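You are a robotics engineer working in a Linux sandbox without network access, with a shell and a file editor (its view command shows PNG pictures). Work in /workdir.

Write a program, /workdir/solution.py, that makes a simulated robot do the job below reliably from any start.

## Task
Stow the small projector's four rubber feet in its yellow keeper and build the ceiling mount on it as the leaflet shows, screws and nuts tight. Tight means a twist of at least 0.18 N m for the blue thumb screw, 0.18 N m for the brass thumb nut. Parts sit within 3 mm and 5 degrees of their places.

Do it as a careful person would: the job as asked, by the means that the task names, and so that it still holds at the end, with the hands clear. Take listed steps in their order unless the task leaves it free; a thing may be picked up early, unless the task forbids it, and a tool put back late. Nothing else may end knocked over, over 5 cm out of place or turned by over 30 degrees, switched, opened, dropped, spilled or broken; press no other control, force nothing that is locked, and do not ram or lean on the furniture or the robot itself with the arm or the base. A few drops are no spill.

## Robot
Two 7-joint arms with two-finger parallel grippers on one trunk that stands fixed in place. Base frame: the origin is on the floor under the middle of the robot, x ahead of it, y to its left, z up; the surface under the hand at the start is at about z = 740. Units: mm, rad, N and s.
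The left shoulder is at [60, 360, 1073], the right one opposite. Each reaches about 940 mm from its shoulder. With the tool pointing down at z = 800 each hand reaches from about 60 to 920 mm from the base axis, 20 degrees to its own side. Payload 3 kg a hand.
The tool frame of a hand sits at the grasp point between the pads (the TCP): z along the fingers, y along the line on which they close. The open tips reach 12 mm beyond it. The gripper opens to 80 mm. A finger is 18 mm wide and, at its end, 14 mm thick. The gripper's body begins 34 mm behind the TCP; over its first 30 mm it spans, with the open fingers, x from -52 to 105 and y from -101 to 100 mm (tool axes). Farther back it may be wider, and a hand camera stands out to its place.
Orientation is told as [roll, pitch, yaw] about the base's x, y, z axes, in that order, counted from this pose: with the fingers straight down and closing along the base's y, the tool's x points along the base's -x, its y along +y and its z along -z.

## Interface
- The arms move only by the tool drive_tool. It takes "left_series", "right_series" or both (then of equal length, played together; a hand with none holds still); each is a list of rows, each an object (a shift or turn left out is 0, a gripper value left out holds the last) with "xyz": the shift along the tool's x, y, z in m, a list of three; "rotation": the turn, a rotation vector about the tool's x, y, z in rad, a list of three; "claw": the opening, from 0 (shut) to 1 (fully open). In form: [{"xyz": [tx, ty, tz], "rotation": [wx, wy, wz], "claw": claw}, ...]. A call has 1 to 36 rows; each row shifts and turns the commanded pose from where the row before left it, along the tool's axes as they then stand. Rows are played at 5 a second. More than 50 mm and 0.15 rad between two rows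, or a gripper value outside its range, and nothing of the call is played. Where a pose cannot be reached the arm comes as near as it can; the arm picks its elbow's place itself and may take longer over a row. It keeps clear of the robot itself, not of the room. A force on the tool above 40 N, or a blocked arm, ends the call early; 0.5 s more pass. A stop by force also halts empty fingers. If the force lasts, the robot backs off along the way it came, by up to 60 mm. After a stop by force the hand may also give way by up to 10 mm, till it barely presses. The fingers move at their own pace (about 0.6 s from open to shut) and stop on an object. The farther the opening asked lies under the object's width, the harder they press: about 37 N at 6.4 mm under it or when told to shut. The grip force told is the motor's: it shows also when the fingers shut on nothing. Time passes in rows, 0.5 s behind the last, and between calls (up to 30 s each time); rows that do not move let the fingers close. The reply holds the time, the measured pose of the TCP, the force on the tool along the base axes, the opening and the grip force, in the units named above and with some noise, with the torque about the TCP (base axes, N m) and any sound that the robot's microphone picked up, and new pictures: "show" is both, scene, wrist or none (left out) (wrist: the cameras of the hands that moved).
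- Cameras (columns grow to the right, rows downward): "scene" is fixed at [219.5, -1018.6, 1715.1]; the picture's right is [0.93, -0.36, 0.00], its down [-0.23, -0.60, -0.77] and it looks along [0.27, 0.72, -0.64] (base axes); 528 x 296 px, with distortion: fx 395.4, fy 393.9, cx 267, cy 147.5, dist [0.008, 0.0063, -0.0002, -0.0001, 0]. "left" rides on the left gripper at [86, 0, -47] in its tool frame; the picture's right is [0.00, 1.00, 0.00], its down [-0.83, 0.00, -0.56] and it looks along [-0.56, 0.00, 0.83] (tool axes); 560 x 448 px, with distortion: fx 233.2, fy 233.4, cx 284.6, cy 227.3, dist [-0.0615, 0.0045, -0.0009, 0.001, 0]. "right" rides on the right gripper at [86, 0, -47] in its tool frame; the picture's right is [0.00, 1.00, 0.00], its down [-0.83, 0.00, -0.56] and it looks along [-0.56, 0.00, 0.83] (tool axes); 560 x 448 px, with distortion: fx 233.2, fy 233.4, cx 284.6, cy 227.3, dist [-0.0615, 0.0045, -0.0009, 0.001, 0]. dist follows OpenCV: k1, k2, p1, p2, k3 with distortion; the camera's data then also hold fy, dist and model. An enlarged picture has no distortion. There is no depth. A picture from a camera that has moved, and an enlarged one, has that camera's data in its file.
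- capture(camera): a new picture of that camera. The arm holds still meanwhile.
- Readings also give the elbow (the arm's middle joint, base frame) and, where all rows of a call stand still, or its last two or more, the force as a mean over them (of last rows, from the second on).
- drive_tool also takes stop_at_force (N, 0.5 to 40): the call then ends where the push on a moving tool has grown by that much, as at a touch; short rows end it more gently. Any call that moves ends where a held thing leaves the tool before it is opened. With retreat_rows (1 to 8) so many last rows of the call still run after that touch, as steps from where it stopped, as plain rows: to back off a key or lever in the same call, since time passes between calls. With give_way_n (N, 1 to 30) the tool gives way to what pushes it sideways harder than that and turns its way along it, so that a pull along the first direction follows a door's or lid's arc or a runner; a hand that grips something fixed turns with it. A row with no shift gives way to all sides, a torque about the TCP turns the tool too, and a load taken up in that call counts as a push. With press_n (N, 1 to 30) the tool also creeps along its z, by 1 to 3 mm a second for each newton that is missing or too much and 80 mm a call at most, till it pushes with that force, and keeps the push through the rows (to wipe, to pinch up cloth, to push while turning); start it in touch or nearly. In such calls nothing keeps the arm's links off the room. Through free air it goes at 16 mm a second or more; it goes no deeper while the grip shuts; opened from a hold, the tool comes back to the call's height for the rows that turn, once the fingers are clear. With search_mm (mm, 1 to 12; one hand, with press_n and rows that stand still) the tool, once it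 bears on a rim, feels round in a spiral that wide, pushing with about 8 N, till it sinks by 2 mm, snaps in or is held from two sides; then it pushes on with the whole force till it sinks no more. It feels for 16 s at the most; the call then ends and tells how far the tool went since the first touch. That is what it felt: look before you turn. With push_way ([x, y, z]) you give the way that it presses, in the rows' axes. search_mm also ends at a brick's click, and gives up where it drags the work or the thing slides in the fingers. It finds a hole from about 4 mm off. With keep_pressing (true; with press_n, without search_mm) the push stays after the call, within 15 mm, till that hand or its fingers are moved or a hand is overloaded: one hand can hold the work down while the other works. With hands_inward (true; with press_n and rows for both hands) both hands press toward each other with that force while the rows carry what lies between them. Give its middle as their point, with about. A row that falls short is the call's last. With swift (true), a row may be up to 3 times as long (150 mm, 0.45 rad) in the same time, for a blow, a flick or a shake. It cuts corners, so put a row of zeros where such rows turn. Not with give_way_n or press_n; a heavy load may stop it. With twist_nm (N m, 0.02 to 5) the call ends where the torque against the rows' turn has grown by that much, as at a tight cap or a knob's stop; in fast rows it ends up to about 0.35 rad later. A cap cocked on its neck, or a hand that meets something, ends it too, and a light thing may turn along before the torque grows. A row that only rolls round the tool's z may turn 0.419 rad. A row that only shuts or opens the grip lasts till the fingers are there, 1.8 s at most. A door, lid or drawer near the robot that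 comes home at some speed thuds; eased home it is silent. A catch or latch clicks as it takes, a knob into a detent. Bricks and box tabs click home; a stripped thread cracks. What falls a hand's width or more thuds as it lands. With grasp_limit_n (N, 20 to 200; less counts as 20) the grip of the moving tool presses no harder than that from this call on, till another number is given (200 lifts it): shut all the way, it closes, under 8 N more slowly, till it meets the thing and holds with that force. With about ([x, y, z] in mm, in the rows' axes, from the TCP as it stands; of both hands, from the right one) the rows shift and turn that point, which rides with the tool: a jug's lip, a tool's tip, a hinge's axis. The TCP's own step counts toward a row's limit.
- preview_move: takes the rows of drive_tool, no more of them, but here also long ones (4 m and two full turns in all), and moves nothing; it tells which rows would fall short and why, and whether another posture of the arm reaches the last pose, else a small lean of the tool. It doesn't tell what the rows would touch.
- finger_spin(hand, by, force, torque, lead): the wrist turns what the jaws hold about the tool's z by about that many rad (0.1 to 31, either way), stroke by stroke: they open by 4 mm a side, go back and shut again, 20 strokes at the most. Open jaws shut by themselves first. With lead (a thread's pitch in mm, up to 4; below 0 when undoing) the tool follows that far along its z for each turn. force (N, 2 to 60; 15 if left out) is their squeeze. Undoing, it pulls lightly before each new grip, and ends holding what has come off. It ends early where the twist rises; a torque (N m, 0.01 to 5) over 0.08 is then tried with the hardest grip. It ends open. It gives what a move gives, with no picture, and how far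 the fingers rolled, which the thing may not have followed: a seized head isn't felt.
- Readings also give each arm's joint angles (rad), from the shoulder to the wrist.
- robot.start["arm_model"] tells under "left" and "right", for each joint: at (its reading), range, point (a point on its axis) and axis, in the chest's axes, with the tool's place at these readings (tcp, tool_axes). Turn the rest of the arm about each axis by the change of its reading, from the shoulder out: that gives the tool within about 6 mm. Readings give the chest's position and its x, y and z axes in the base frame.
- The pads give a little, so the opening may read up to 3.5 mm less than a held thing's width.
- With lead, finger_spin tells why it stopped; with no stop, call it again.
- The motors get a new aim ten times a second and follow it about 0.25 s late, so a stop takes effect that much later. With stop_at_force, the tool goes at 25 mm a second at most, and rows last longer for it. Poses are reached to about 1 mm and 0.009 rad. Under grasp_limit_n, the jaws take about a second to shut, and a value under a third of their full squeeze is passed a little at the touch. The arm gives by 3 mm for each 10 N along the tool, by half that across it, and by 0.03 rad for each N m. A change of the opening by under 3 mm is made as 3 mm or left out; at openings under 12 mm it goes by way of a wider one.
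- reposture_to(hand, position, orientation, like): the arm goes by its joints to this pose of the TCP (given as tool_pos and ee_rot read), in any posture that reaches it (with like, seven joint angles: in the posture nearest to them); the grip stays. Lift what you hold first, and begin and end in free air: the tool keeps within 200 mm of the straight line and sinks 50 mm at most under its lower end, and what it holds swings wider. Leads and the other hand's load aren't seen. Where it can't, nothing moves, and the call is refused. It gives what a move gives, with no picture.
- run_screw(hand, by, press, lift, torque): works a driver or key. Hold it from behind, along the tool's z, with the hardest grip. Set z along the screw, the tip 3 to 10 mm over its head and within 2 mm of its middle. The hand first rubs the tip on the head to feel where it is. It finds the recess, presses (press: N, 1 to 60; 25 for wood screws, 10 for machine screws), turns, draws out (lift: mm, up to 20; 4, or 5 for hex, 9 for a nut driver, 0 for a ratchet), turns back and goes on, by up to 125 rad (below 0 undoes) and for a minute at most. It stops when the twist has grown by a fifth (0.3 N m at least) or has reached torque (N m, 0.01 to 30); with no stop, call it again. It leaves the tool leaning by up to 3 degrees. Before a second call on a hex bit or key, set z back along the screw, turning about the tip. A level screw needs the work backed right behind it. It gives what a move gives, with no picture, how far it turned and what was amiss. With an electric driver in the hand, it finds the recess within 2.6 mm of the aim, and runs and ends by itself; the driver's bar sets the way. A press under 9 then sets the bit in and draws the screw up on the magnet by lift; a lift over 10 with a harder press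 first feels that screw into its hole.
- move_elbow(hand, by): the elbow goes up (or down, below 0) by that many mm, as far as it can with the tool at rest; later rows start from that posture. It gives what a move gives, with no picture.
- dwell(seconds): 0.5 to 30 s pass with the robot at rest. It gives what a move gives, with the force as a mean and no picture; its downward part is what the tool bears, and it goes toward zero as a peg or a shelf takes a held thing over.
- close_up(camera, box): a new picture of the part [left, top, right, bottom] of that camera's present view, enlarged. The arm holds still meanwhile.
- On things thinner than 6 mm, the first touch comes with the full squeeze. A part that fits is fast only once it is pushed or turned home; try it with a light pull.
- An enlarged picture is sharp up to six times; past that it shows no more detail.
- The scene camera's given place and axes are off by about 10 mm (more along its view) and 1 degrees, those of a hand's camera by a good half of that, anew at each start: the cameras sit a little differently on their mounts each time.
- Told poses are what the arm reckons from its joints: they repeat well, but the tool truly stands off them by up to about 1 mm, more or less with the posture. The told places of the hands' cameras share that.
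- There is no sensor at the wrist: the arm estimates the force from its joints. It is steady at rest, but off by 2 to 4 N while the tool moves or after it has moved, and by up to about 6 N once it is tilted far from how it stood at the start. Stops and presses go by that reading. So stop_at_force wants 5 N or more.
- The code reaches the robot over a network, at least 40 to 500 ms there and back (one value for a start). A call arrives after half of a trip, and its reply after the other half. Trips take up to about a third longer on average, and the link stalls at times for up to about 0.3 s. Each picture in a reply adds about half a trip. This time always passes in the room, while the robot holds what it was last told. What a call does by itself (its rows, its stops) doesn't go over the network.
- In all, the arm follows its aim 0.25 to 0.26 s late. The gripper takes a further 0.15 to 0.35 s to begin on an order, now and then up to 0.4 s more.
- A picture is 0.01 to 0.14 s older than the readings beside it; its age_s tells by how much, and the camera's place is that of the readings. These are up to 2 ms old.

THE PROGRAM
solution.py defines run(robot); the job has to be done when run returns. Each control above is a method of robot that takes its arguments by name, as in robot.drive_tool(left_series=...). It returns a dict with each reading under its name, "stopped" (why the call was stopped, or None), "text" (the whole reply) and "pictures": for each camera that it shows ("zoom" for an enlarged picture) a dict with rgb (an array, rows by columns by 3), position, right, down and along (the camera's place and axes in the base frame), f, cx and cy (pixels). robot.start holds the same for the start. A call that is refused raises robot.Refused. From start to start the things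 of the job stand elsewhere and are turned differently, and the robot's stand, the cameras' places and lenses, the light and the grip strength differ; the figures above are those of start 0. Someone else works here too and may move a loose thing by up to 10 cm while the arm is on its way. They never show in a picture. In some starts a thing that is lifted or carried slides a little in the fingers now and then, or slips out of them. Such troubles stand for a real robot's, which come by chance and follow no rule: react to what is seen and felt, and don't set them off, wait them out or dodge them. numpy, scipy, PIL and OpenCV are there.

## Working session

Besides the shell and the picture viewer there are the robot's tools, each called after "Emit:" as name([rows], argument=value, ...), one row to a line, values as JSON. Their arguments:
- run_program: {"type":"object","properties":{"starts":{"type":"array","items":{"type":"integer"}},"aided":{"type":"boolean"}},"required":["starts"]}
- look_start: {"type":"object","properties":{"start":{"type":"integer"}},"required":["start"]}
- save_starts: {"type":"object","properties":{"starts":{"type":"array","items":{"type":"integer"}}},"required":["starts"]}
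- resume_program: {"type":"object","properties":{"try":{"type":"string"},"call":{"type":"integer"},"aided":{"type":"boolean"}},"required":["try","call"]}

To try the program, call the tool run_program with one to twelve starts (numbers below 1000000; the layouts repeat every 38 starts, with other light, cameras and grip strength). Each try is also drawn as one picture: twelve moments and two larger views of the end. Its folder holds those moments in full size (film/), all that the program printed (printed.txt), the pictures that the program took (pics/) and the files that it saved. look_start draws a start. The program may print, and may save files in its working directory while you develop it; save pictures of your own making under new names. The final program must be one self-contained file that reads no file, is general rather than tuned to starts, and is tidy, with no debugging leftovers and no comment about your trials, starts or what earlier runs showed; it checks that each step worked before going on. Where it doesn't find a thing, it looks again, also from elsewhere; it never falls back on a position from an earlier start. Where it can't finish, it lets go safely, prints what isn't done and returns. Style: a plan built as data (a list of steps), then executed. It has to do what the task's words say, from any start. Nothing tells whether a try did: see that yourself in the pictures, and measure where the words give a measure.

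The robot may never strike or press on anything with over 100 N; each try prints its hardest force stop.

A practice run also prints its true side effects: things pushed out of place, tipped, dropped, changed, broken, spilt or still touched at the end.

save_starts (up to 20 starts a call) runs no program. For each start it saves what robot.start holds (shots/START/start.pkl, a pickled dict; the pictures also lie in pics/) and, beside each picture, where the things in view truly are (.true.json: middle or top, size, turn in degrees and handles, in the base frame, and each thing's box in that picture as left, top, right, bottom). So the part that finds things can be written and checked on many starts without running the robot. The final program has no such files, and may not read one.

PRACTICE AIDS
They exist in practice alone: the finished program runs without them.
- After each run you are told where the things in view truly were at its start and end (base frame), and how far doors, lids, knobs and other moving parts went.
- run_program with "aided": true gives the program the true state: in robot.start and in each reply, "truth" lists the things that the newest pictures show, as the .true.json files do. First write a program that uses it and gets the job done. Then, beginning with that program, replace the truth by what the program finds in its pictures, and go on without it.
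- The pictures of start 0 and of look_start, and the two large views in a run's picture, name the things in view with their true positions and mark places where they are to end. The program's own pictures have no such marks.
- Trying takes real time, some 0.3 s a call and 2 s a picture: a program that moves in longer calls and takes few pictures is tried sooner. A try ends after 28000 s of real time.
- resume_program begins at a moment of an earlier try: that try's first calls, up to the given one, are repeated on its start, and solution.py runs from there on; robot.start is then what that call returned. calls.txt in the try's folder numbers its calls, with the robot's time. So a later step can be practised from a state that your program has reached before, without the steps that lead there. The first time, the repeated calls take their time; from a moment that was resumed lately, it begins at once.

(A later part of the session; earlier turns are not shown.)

View /workdir/m1.png

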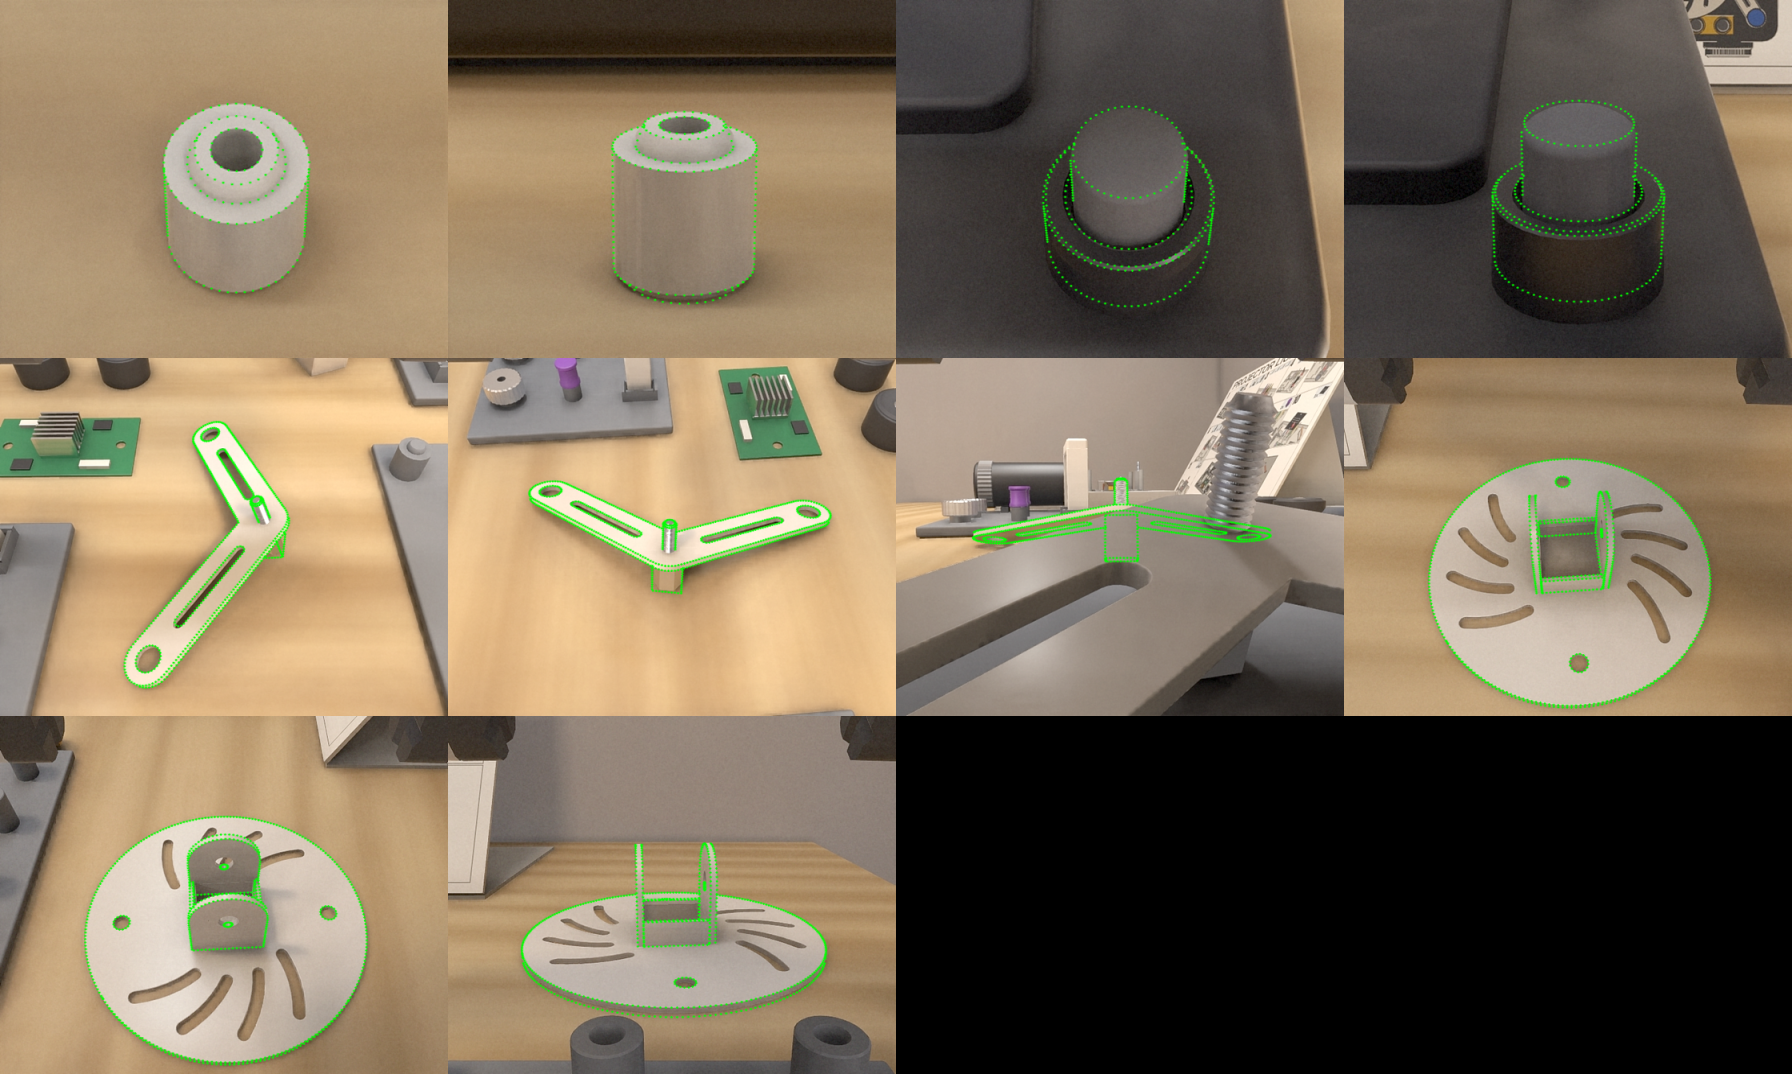

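```bash
cd /workdir; ls -la . src dev runs | head -100
```

```text
.:
total 6500
drwxr-xr-x  8 agent agent    4096 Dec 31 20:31 .
drwxr-xr-x 22 root  root     4096 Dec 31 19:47 ..
drwxr-xr-x  2 agent agent    4096 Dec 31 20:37 dev
-rw-r--r--  1 agent agent 2150611 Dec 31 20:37 m1.png
-rw-r--r--  1 agent agent  662876 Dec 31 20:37 m2.png
-rw-r--r--  1 agent agent 3791620 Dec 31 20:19 m3.png
drwxr-xr-x  2 agent agent    4096 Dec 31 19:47 pics
drwxr-xr-x 19 agent agent    4096 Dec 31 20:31 runs
drwxr-xr-x 40 agent agent    4096 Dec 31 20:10 shots
-rw-r--r--  1 agent agent    5290 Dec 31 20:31 solution.py
drwxr-xr-x  2 agent agent    4096 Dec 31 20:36 src
drwxr-xr-x  3 agent agent    4096 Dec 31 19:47 start0

dev:
total 60
drwxr-xr-x 2 agent agent 4096 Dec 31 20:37 .
drwxr-xr-x 8 agent agent 4096 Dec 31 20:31 ..
-rw-r--r-- 1 agent agent  244 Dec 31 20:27 D0.pkl
-rw-r--r-- 1 agent agent  457 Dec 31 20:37 M0.pkl
-rw-r--r-- 1 agent agent 2984 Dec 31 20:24 ba0.py
-rw-r--r-- 1 agent agent 2454 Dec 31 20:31 collect1.py
-rw-r--r-- 1 agent agent 1236 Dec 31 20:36 env.py
-rw-r--r-- 1 agent agent 2836 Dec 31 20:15 lib0.py
-rw-r--r-- 1 agent agent  512 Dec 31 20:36 m1.py
-rw-r--r-- 1 agent agent 1455 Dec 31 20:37 m2.py
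-rw-r--r-- 1 agent agent 2121 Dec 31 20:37 m3.py
-rw-r--r-- 1 agent agent 2882 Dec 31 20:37 m4.py
-rw-r--r-- 1 agent agent 2902 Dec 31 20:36 meas.py
-rw-r--r-- 1 agent agent  767 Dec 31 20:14 mont.py
-rw-r--r-- 1 agent agent 1224 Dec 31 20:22 ortho.py

runs:
total 76
drwxr-xr-x 19 agent agent 4096 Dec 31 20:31 .
drwxr-xr-x  8 agent agent 4096 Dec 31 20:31 ..
drwxr-xr-x  4 agent agent 4096 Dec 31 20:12 003_start0
drwxr-xr-x  4 agent agent 4096 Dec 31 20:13 004_start0
drwxr-xr-x  4 agent agent 4096 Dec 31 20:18 005_start0
drwxr-xr-x  4 agent agent 4096 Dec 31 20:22 006_start0
drwxr-xr-x  4 agent agent 4096 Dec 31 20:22 006_start1
drwxr-xr-x  4 agent agent 4096 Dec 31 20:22 006_start10
drwxr-xr-x  4 agent agent 4096 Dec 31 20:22 006_start11
drwxr-xr-x  4 agent agent 4096 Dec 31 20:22 006_start2
drwxr-xr-x  4 agent agent 4096 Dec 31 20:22 006_start3
drwxr-xr-x  4 agent agent 4096 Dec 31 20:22 006_start4
drwxr-xr-x  4 agent agent 4096 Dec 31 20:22 006_start5
drwxr-xr-x  4 agent agent 4096 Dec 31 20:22 006_start6
drwxr-xr-x  4 agent agent 4096 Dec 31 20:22 006_start7
drwxr-xr-x  4 agent agent 4096 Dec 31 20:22 006_start8
drwxr-xr-x  4 agent agent 4096 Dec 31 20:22 006_start9
drwxr-xr-x  4 agent agent 4096 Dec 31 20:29 007_start0
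drwxr-xr-x  4 agent agent 4096 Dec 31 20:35 008_start0

src:
total 32
drwxr-xr-x 2 agent agent  4096 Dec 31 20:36 .
drwxr-xr-x 8 agent agent  4096 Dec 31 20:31 ..
-rw-r--r-- 1 agent agent 11753 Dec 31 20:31 a_geometry.py
-rw-r--r-- 1 agent agent  8868 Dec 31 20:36 c_vision.py
```

```bash
cd /workdir; cat src/a_geometry.py; cat src/c_vision.py
```

```text
"""Stow a projector's rubber feet and build the ceiling mount on it.

Every part is described by a small solid model. The hand cameras are calibrated on the yellow keeper, the
parts are found by colour and measured by fitting their models to edges, and a planner picks grasps that
are within reach and clear of everything on the table. Units: mm, rad, N.
"""
from collections import namedtuple

import cv2
import numpy as np
from scipy.optimize import least_squares
from scipy.spatial.transform import Rotation

cv2.setNumThreads(1)


# ---------------------------------------------------------------------------------------------- geometry

X, Y, Z = np.eye(3)
DOWN = np.diag([-1.0, 1.0, -1.0])
rad = np.radians


def unit(v):
    v = np.asarray(v, float)
    return v / np.maximum(np.linalg.norm(v, axis=-1, keepdims=True), 1e-12)


def dot(a, b):
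    return (a * b).sum(-1)


def wrap(angle):
    return (angle + np.pi) % (2 * np.pi) - np.pi


def rotation(axis, angle):
    """Rotation matrices about one unit axis, for an angle or an array of angles."""
    k = np.array([[0, -axis[2], axis[1]], [axis[2], 0, -axis[0]], [-axis[1], axis[0], 0]], float)
    angle = np.asarray(angle, float)[..., None, None]
    return np.eye(3) + np.sin(angle) * k + (1 - np.cos(angle)) * (k @ k)


def frame(position=(0, 0, 0), axes=np.eye(3)):
    axes, position = np.asarray(axes, float), np.asarray(position, float)
    pose = np.zeros(np.broadcast_shapes(axes.shape[:-2], position.shape[:-1]) + (4, 4))
    pose[..., :3, :3], pose[..., :3, 3], pose[..., 3, 3] = axes, position, 1
    return pose


def shift(x=0.0, y=0.0, z=0.0):
    return frame((x, y, z))


def turn(axis, angle):
    return frame(axes=rotation(axis, angle))


def inverse(pose):
    axes = np.swapaxes(pose[..., :3, :3], -1, -2)
    return frame(-(axes @ pose[..., :3, 3:])[..., 0], axes)


def apply(pose, points):
    return np.asarray(points, float) @ pose[:3, :3].T + pose[:3, 3]


def from_twist(twist):
    return frame(twist[:3], Rotation.from_rotvec(twist[3:]).as_matrix())


def to_twist(pose):
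    return np.r_[pose[:3, 3], Rotation.from_matrix(pose[:3, :3]).as_rotvec()]


def apart(a, b):
    """Distance and angle between two poses."""
    twist = to_twist(inverse(a) @ b)
    return np.linalg.norm(twist[:3]), np.linalg.norm(twist[3:])


def between(a, b, share):
    return a @ from_twist(share * to_twist(inverse(a) @ b))


def angle_between(a, b):
    return np.arccos(np.clip(dot(unit(a), unit(b)), -1, 1))


def swing(a, b):
    """The shortest rotation that takes direction a to direction b."""
    axis = np.cross(unit(a), unit(b))
    if np.linalg.norm(axis) < 1e-9:
        axis = np.cross(a, [0.36, 0.48, 0.8])
    return rotation(unit(axis), angle_between(a, b))


def heading(pose):
    return np.arctan2(pose[1, 0], pose[0, 0])


def circle(x, y, radius):
    a = np.linspace(0, 2 * np.pi, 72, endpoint=False)
    return np.c_[x + radius * np.cos(a), y + radius * np.sin(a)]


def arc(x, y, radius, first, last):
    a = np.linspace(first, last, 16)
    return np.c_[x + radius * np.cos(a), y + radius * np.sin(a)]


def rectangle(half_x, half_y, corner=0.0):
    signs = [(1, 1), (-1, 1), (-1, -1), (1, -1)]
    if not corner:
        return np.array(signs) * [half_x, half_y]
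    return np.vstack([arc(sx * (half_x - corner), sy * (half_y - corner), corner, k * np.pi / 2, (k + 1) * np.pi / 2)
                      for k, (sx, sy) in enumerate(signs)])


def slot(a, b, radius):
    way = np.arctan2(b[1] - a[1], b[0] - a[0])
    return np.vstack([arc(*b, radius, way - np.pi / 2, way + np.pi / 2),
                      arc(*a, radius, way + np.pi / 2, way + 1.5 * np.pi)])


class Solids:
    """A set of upright prisms with rounded corners (boxes and cylinders), each in a frame of its own."""

    SIDES = np.arange(16) * np.pi / 8
    NORMALS = np.vstack([np.c_[np.cos(SIDES), np.sin(SIDES), np.zeros(16)], Z, -Z])

    def __init__(self, poses=(), sizes=()):
        self.poses = np.reshape(poses, (-1, 4, 4)).astype(float)
        self.sizes = np.reshape(sizes, (-1, 4)).astype(float)  # three half sizes and the corner radius

    def __len__(self):
        return len(self.sizes)

    def __add__(self, other):
        return Solids(np.vstack([self.poses, other.poses]), np.vstack([self.sizes, other.sizes]))

    def moved(self, pose):
        return Solids(pose @ self.poses, self.sizes)

    def local(self, points):
        return (points[None] - self.poses[:, None, :3, 3]) @ self.poses[:, :3, :3]

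    def distances(self, points):
        """Signed distance from each solid (rows) to each point (columns)."""
        over = np.abs(self.local(np.asarray(points, float))) - self.sizes[:, None, :3]
        corner = self.sizes[:, None, 3]
        x, y, z = over[..., 0] + corner, over[..., 1] + corner, over[..., 2]
        side = np.hypot(np.maximum(x, 0), np.maximum(y, 0)) + np.minimum(np.maximum(x, y), 0) - corner
        return np.hypot(np.maximum(side, 0), np.maximum(z, 0)) + np.minimum(np.maximum(side, z), 0)

    def distance(self, points):
        return self.distances(points).min(0, initial=1e3)

    def near(self, point, radius):
        keep = self.distances([point])[:, 0] < radius
        return Solids(self.poses[keep], self.sizes[keep])

    def hits(self, eye, points, shrink=0.25):
        """For each ray from the eye to a point, the share of its length at which it first meets a solid."""
        if not len(self) or not len(points):
            return np.full(len(points), np.inf)
        corner = self.sizes[:, 3:]
        core = np.c_[self.sizes[:, :2] - corner, self.sizes[:, 2]]
        reach = core @ np.abs(self.NORMALS).T + 0.98 * corner * (self.NORMALS[:, 2] == 0) - shrink
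        origin = self.local(np.array([eye]))
        room = (reach[:, None] - origin @ self.NORMALS.T).astype(np.float32)
        rate = ((self.local(points) - origin) @ self.NORMALS.T).astype(np.float32)
        rate[np.abs(rate) < 1e-6] = 1e-6
        share = room / rate
        enter = np.where(rate < 0, share, 0).max(-1)
        leave = np.where(rate > 0, share, np.inf).min(-1)
        return np.where((enter < leave) & (enter > 0), enter, np.inf).min(0)

    def hulls(self):
        """The corner points of each solid."""
        a = self.SIDES + np.pi / 16
        way = np.c_[np.cos(a), np.sin(a)]
        corner = self.sizes[:, None, 3:]
        ring = np.sign(way) * (self.sizes[:, None, :2] - corner) + corner * way
        height = np.broadcast_to(self.sizes[:, None, 2:3], ring.shape[:2] + (1,))
        points = np.hstack([np.dstack([ring, height]), np.dstack([ring, -height])])
        return points @ np.swapaxes(self.poses[:, :3, :3], 1, 2) + self.poses[:, None, :3, 3]


def block(low, high, corner=0.0, at=np.eye(4)):
    low, high = np.array(low, float), np.array(high, float)
    return Solids(at @ frame((low + high) / 2), np.r_[(high - low) / 2, corner])


def cylinder(radius, z0, z1, at=np.eye(4)):
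    return block((-radius, -radius, z0), (radius, radius, z1), radius, at)


class Shape:
    """A rigid model: solids that hide and collide, and the edges that show in a picture."""

    def __init__(self, spacing=1.5):
        self.spacing = spacing
        self.solids = Solids()
        self.edges = np.zeros((0, 13))  # point, tangent, the two face normals, 1 if convex
        self.cones = []

    def add(self, *solids):
        self.solids = sum(solids, self.solids)
        return self

    def edge(self, at, points, tangents, one, other, convex=True):
        vectors = [np.broadcast_to(v, points.shape) @ at[:3, :3].T for v in (tangents, one, other)]
        self.edges = np.vstack([self.edges, np.c_[np.hstack([apply(at, points)] + vectors), [convex] * len(points)]])

    def lathe(self, profile, at=np.eye(4), solid=True):
        """A turned body. The profile lists (radius, height) with the material on its left."""
        profile = np.array(profile, float)
        ways = unit(np.diff(profile, axis=0))
        for (r, z), before, after in zip(profile[1:-1], ways, ways[1:]):
            bend = before[0] * after[1] - before[1] * after[0]
            if abs(bend) > 0.4:
                a = np.linspace(0, 2 * np.pi, max(20, int(2 * np.pi * r / self.spacing)), endpoint=False)
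                out = np.c_[np.cos(a), np.sin(a), 0 * a]
                self.edge(at, r * out + z * Z, np.cross(Z, out), before[1] * out - before[0] * Z,
                          after[1] * out - after[0] * Z, bend > 0)
        for (r0, z0), (r1, z1) in zip(profile, profile[1:]):
            if z1 - z0 > 1.2:
                self.cones.append((at, r0, z0, r1, z1))
                if solid:
                    self.add(cylinder(min(r0, r1), z0, z1, at))
        return self

    def wall(self, outline, z0, z1, at=np.eye(4), hole=False, foot=True):
        """The edges of an outline (anticlockwise) drawn out from z0 to z1; a hole shows only its near rim."""
        outline = np.asarray(outline, float)
        outline = outline[np.linalg.norm(outline - np.roll(outline, 1, 0), axis=1) > 1e-6]
        steps = np.roll(outline, -1, 0) - outline
        lengths = np.linalg.norm(steps, axis=1)
        ends = np.cumsum(lengths)
        count = max(16, int(ends[-1] / self.spacing))
        along = (np.arange(count) + 0.5) * ends[-1] / count
        k = np.searchsorted(ends, along)
        ways = np.c_[unit(steps), 0 * lengths]
        points = np.c_[outline[k], 0 * k] + ways[k] * (along - ends[k] + lengths[k])[:, None]
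        out = np.cross(ways, Z)
        self.edge(at, points + z1 * Z, ways[k], Z, Z if hole else out[k])
        if foot:
            self.edge(at, points + z0 * Z, ways[k], -Z, -Z if hole else out[k])
        if not hole and z1 - z0 > 4:
            heights = np.arange(z0 + 1, z1 - 0.5, self.spacing)
            for i in np.flatnonzero(np.cross(np.roll(ways, 1, 0), ways)[:, 2] > 0.6):
                self.edge(at, np.r_[outline[i], 0] + heights[:, None] * Z, Z, out[i - 1], out[i])
        return self

    def box(self, low, high, corner=0.0, at=np.eye(4), foot=True):
        low, high = np.array(low, float), np.array(high, float)
        outline = rectangle(*(high - low)[:2] / 2, corner) + (high + low)[:2] / 2
        return self.wall(outline, low[2], high[2], at, foot=foot).add(block(low, high, corner, at))

    def include(self, other, at=np.eye(4)):
        e = other.edges
        turned = [e[:, k:k + 3] @ at[:3, :3].T for k in (3, 6, 9)]
        self.edges = np.vstack([self.edges, np.hstack([apply(at, e[:, :3])] + turned + [e[:, 12:]])])
        self.cones += [(at @ cone[0],) + cone[1:] for cone in other.cones]
        return self.add(other.solids.moved(at))

    def facing(self, eye):
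        """Points and tangents of the edges and outlines that face an eye given in the model's frame."""
        e = self.edges
        sight = unit(eye - e[:, :3])
        one, other = dot(sight, e[:, 6:9]), dot(sight, e[:, 9:12])
        seen = np.where(e[:, 12] > 0, np.maximum(one, other), np.minimum(one, other)) > 0.03
        found = [e[seen, :6]]
        for at, r0, z0, r1, z1 in self.cones:
            x, y, z = apply(inverse(at), eye)
            touch = (r0 + (z - z0) * (r1 - r0) / (z1 - z0)) / max(np.hypot(x, y), 1e-6)
            if abs(touch) < 0.9:
                count = max(1, int((z1 - z0) / self.spacing * 1.5))
                share = (np.arange(count)[:, None] + 0.5) / count
                for a in np.arctan2(y, x) + np.array([-1, 1]) * np.arccos(touch):
                    low, high = apply(at, [[r * np.cos(a), r * np.sin(a), h] for r, h in ((r0, z0), (r1, z1))])
                    found.append(np.c_[low + share * (high - low), np.tile(unit(high - low), (count, 1))])
        found = np.vstack(found)
        return found[:, :3], found[:, 3:]


# ------------------------------------------------------------------------------------------------ vision

Fit = namedtuple('Fit', 'pose support count information')


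class View:
    """An undistorted picture with its camera's pose, and the solids of the hand that took it."""

    def __init__(self, picture, pose, hand=Solids()):
        self.rgb = np.ascontiguousarray(picture['rgb'])
        self.focal, self.centre = picture['f'], np.array([picture['cx'], picture['cy']])
        self.size = np.array(self.rgb.shape[1::-1])
        self.pose, self.hand = pose, hand
        self.cache = {}

    @property
    def eye(self):
        return self.pose[:3, 3]

    def project(self, points):
        local = (np.asarray(points, float) - self.eye) @ self.pose[:3, :3]
        return self.centre + self.focal * local[..., :2] / np.maximum(local[..., 2:], 1.0)

    def ray(self, pixel):
        return unit(self.pose[:3, :3] @ np.r_[(pixel - self.centre) / self.focal, 1])

    def on_level(self, pixel, height):
        ray = self.ray(pixel)
        return self.eye + ray * (height - self.eye[2]) / min(ray[2], -0.05)

    def scale(self, point):
        """Pixels to the mm at a point."""
        return self.focal / max((point - self.eye) @ self.pose[:3, 2], 20.0)

    def inside(self, pixels, border=3):
        return ((pixels >= border) & (pixels <= self.size - 1 - border)).all(-1)

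    def contrast(self, pixels, normals, blur):
        """Relative colour step across the given normals (one for each row of pixels)."""
        if blur not in self.cache:
            image = self.rgb.astype(np.float32)
            light = cv2.GaussianBlur(image.mean(-1), (0, 0), 4 + 2 * blur) + 14
            smooth = cv2.GaussianBlur(image, (0, 0), blur)
            gx, gy = (cv2.Sobel(smooth, -1, *d, scale=np.hypot(blur, 0.9) * 2.5 / 8) for d in ((1, 0), (0, 1)))
            self.cache[blur] = np.dstack([(gx * gx - gy * gy).mean(-1), 2 * (gx * gy).mean(-1)]) / light[..., None] ** 2
        tensor = cv2.remap(self.cache[blur], pixels.astype(np.float32), None, cv2.INTER_LINEAR)
        nx, ny = normals[:, :1], normals[:, 1:]
        return np.sqrt(np.maximum(tensor[..., 0] * (nx * nx - ny * ny) + tensor[..., 1] * 2 * nx * ny, 0))

    def edges(self, shape, pose, blockers, most=450):
        """The model's edge points and tangents (model frame) that this picture can show."""
        points, tangents = shape.facing(apply(inverse(pose), self.eye))
        world = apply(pose, points)
        keep = np.flatnonzero(self.inside(self.project(world), 5))
        if len(keep) > most:
            keep = keep[np.linspace(0, len(keep) - 1, most).astype(int)]
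        if len(keep):
            middle = world[keep].mean(0)
            span = np.linalg.norm(world[keep] - middle, axis=1).max()
            others = blockers + self.hand
            line = middle + np.linspace(0, 1, 24)[:, None] * (self.eye - middle)
            close = others.distances(line).min(1) < span + 12
            others = Solids(others.poses[close], others.sizes[close])
            keep = keep[(shape.solids.moved(pose) + others).hits(self.eye, world[keep]) > 0.999]
        return points[keep], tangents[keep]

    def normals(self, points, tangents):
        pixels = self.project(points)
        way = unit(self.project(points + 0.05 * tangents) - pixels)
        return pixels, np.c_[-way[:, 1], way[:, 0]]

    def match(self, pixels, normals, reach):
        """The likeliest edge within reach (pixels) along each normal: its offset and a weight."""
        offsets = np.arange(-int(reach) - 2, int(reach) + 3)
        line = pixels[:, None] + offsets[:, None] * normals[:, None]
        aside = 2.0 * normals[:, None, ::-1] * [-1, 1]
        profile = sum(self.contrast(line + k * aside, normals, 1.0) for k in (-1, 0, 1)) / 3
        left, mid, right = profile[:, :-2], profile[:, 1:-1], profile[:, 2:]
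        firm = np.clip(mid - 0.02, 0, None) / (mid + 0.09) * ((mid >= left) & (mid > right))
        k = (firm * np.exp(-0.5 * (offsets[1:-1] / (0.8 * reach)) ** 2)).argmax(1)
        left, mid, right, firm = (a[np.arange(len(k)), k] for a in (left, mid, right, firm))
        return offsets[1:-1][k] + np.clip(0.5 * (right - left) / (2 * mid - left - right + 1e-9), -0.5, 0.5), firm

    def best_shift(self, pixels, normals, reach):
        """The shift of a whole set of edge points, up to reach (pixels), that covers the most edges."""
        best, step = np.zeros(2), max(reach / 12, 1.0)
        pixels, normals = pixels[::1 + len(pixels) // 200], normals[::1 + len(pixels) // 200]
        steps = np.arange(-np.ceil(reach / step), np.ceil(reach / step) + 1) * step
        shifts = np.stack(np.meshgrid(steps, steps), -1).reshape(-1, 2)
        step_up = self.contrast(pixels[:, None] + shifts, normals, 1.0 if step < 1.6 else 2.5)
        score = (step_up / (step_up + 0.12)).mean(0) * (1 - 0.08 * dot(shifts, shifts) / reach ** 2)
        return best + shifts[score.argmax()]


def pixel_rates(view, points, centre):
    """How the pixels of points move with a shift of the body and a turn of it about centre (n x 2 x 6)."""
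    axes = view.pose[:3, :3]
    local = (points - view.eye) @ axes
    by_shift = (axes.T[:2] - (local[:, :2] / local[:, 2:])[:, :, None] * axes[:, 2]) * view.focal / local[:, 2:, None]
    return np.dstack([by_shift, np.cross((points - centre)[:, None], by_shift)])


def fit(shape, pose, views, spread, blockers=Solids(), search=0.0, reach=1.5, play=0.25):
    """Fit a model's pose to the edges in some views.

    spread: how far (mm and rad, base axes) the truth may be from the given pose; search: the radius in mm
    of a first search for the whole outline; reach: the radius of the search for each edge; play: how far
    the views may disagree in mm.
    """
    first = pose
    pivot = apply(inverse(pose), np.mean([apply(pose, shape.solids.poses[:, :3, 3].mean(0))], axis=0))
    prior = np.diag(1 / np.asarray(spread, float) ** 2)

    def moved(pose, twist):
        centre = apply(pose, pivot)
        return frame(centre) @ from_twist(twist) @ frame(-centre) @ pose

    if search:
        matrix, pull = prior[:3, :3] * 0.25, np.zeros(3)
        for view in views:
            points, tangents = view.edges(shape, pose, blockers)
            if len(points) > 12:
                world = apply(pose, points)
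                scale = view.scale(world.mean(0))
                found = view.best_shift(*view.normals(world, tangents @ pose[:3, :3].T), search * scale)
                rate = pixel_rates(view, world.mean(0)[None], world.mean(0))[0, :, :3]
                weight = 1 / (1 + 0.3 * scale) ** 2
                matrix, pull = matrix + weight * rate.T @ rate, pull + weight * rate.T @ found
        pose = frame(np.linalg.solve(matrix, pull)) @ pose

    drift = np.zeros((len(views), 3))
    size = 6 + drift.size
    for stage, share in enumerate((1.0, 0.7, 0.45, 0.25, 0.1, 0.0)):
        if stage in (0, 2, 4):
            seen = [view.edges(shape, frame(d) @ pose, blockers) for view, d in zip(views, drift)]
        centre = apply(pose, pivot)
        rates, offsets, weights, widths = [], [], [], []
        for k, (view, (points, tangents)) in enumerate(zip(views, seen)):
            if len(points) > 5:
                world = apply(pose, points) + drift[k]
                pixels, normals = view.normals(world, tangents @ pose[:3, :3].T)
                width = max(reach * share * view.scale(centre), 2.0 + 1.5 * share)
                offset, weight = view.match(pixels, normals, width)
                rate = np.zeros((len(world), size))
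                rate[:, :6] = np.einsum('ni,nij->nj', normals, pixel_rates(view, world, centre))
                rate[:, 6 + 3 * k:9 + 3 * k] = rate[:, :3]
                rates.append(rate), offsets.append(offset), weights.append(weight)
                widths.append(np.full(len(world), width))
        if not rates:
            return Fit(first, 0.0, 0, prior)
        rates, offsets, weights, widths = (np.concatenate(a) for a in (rates, offsets, weights, widths))
        held = np.diag(np.r_[np.diag(prior), np.full(drift.size, 1 / play ** 2)])
        gone = np.r_[centre - apply(first, pivot), to_twist(pose @ inverse(first))[3:], drift.ravel()]
        step = np.zeros(size)
        for soft in (0.6, 0.45, 0.35, 0.3):
            trust = weights / (1 + ((offsets - rates @ step) / (soft * widths)) ** 2) ** 2 / (1 + (widths / 3) ** 2)
            matrix = rates.T @ (rates * trust[:, None]) + held
            step = np.linalg.solve(matrix, rates.T @ (trust * offsets) - held @ gone)
        pose, drift = moved(pose, step[:6]), drift + step[6:].reshape(-1, 3)
    support = np.mean(np.minimum(weights / 0.5, 1) * np.exp(-0.5 * ((offsets - rates @ step) / 1.1) ** 2))
    return Fit(pose, support, len(offsets), np.linalg.inv(np.linalg.inv(matrix)[:6, :6]))
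```

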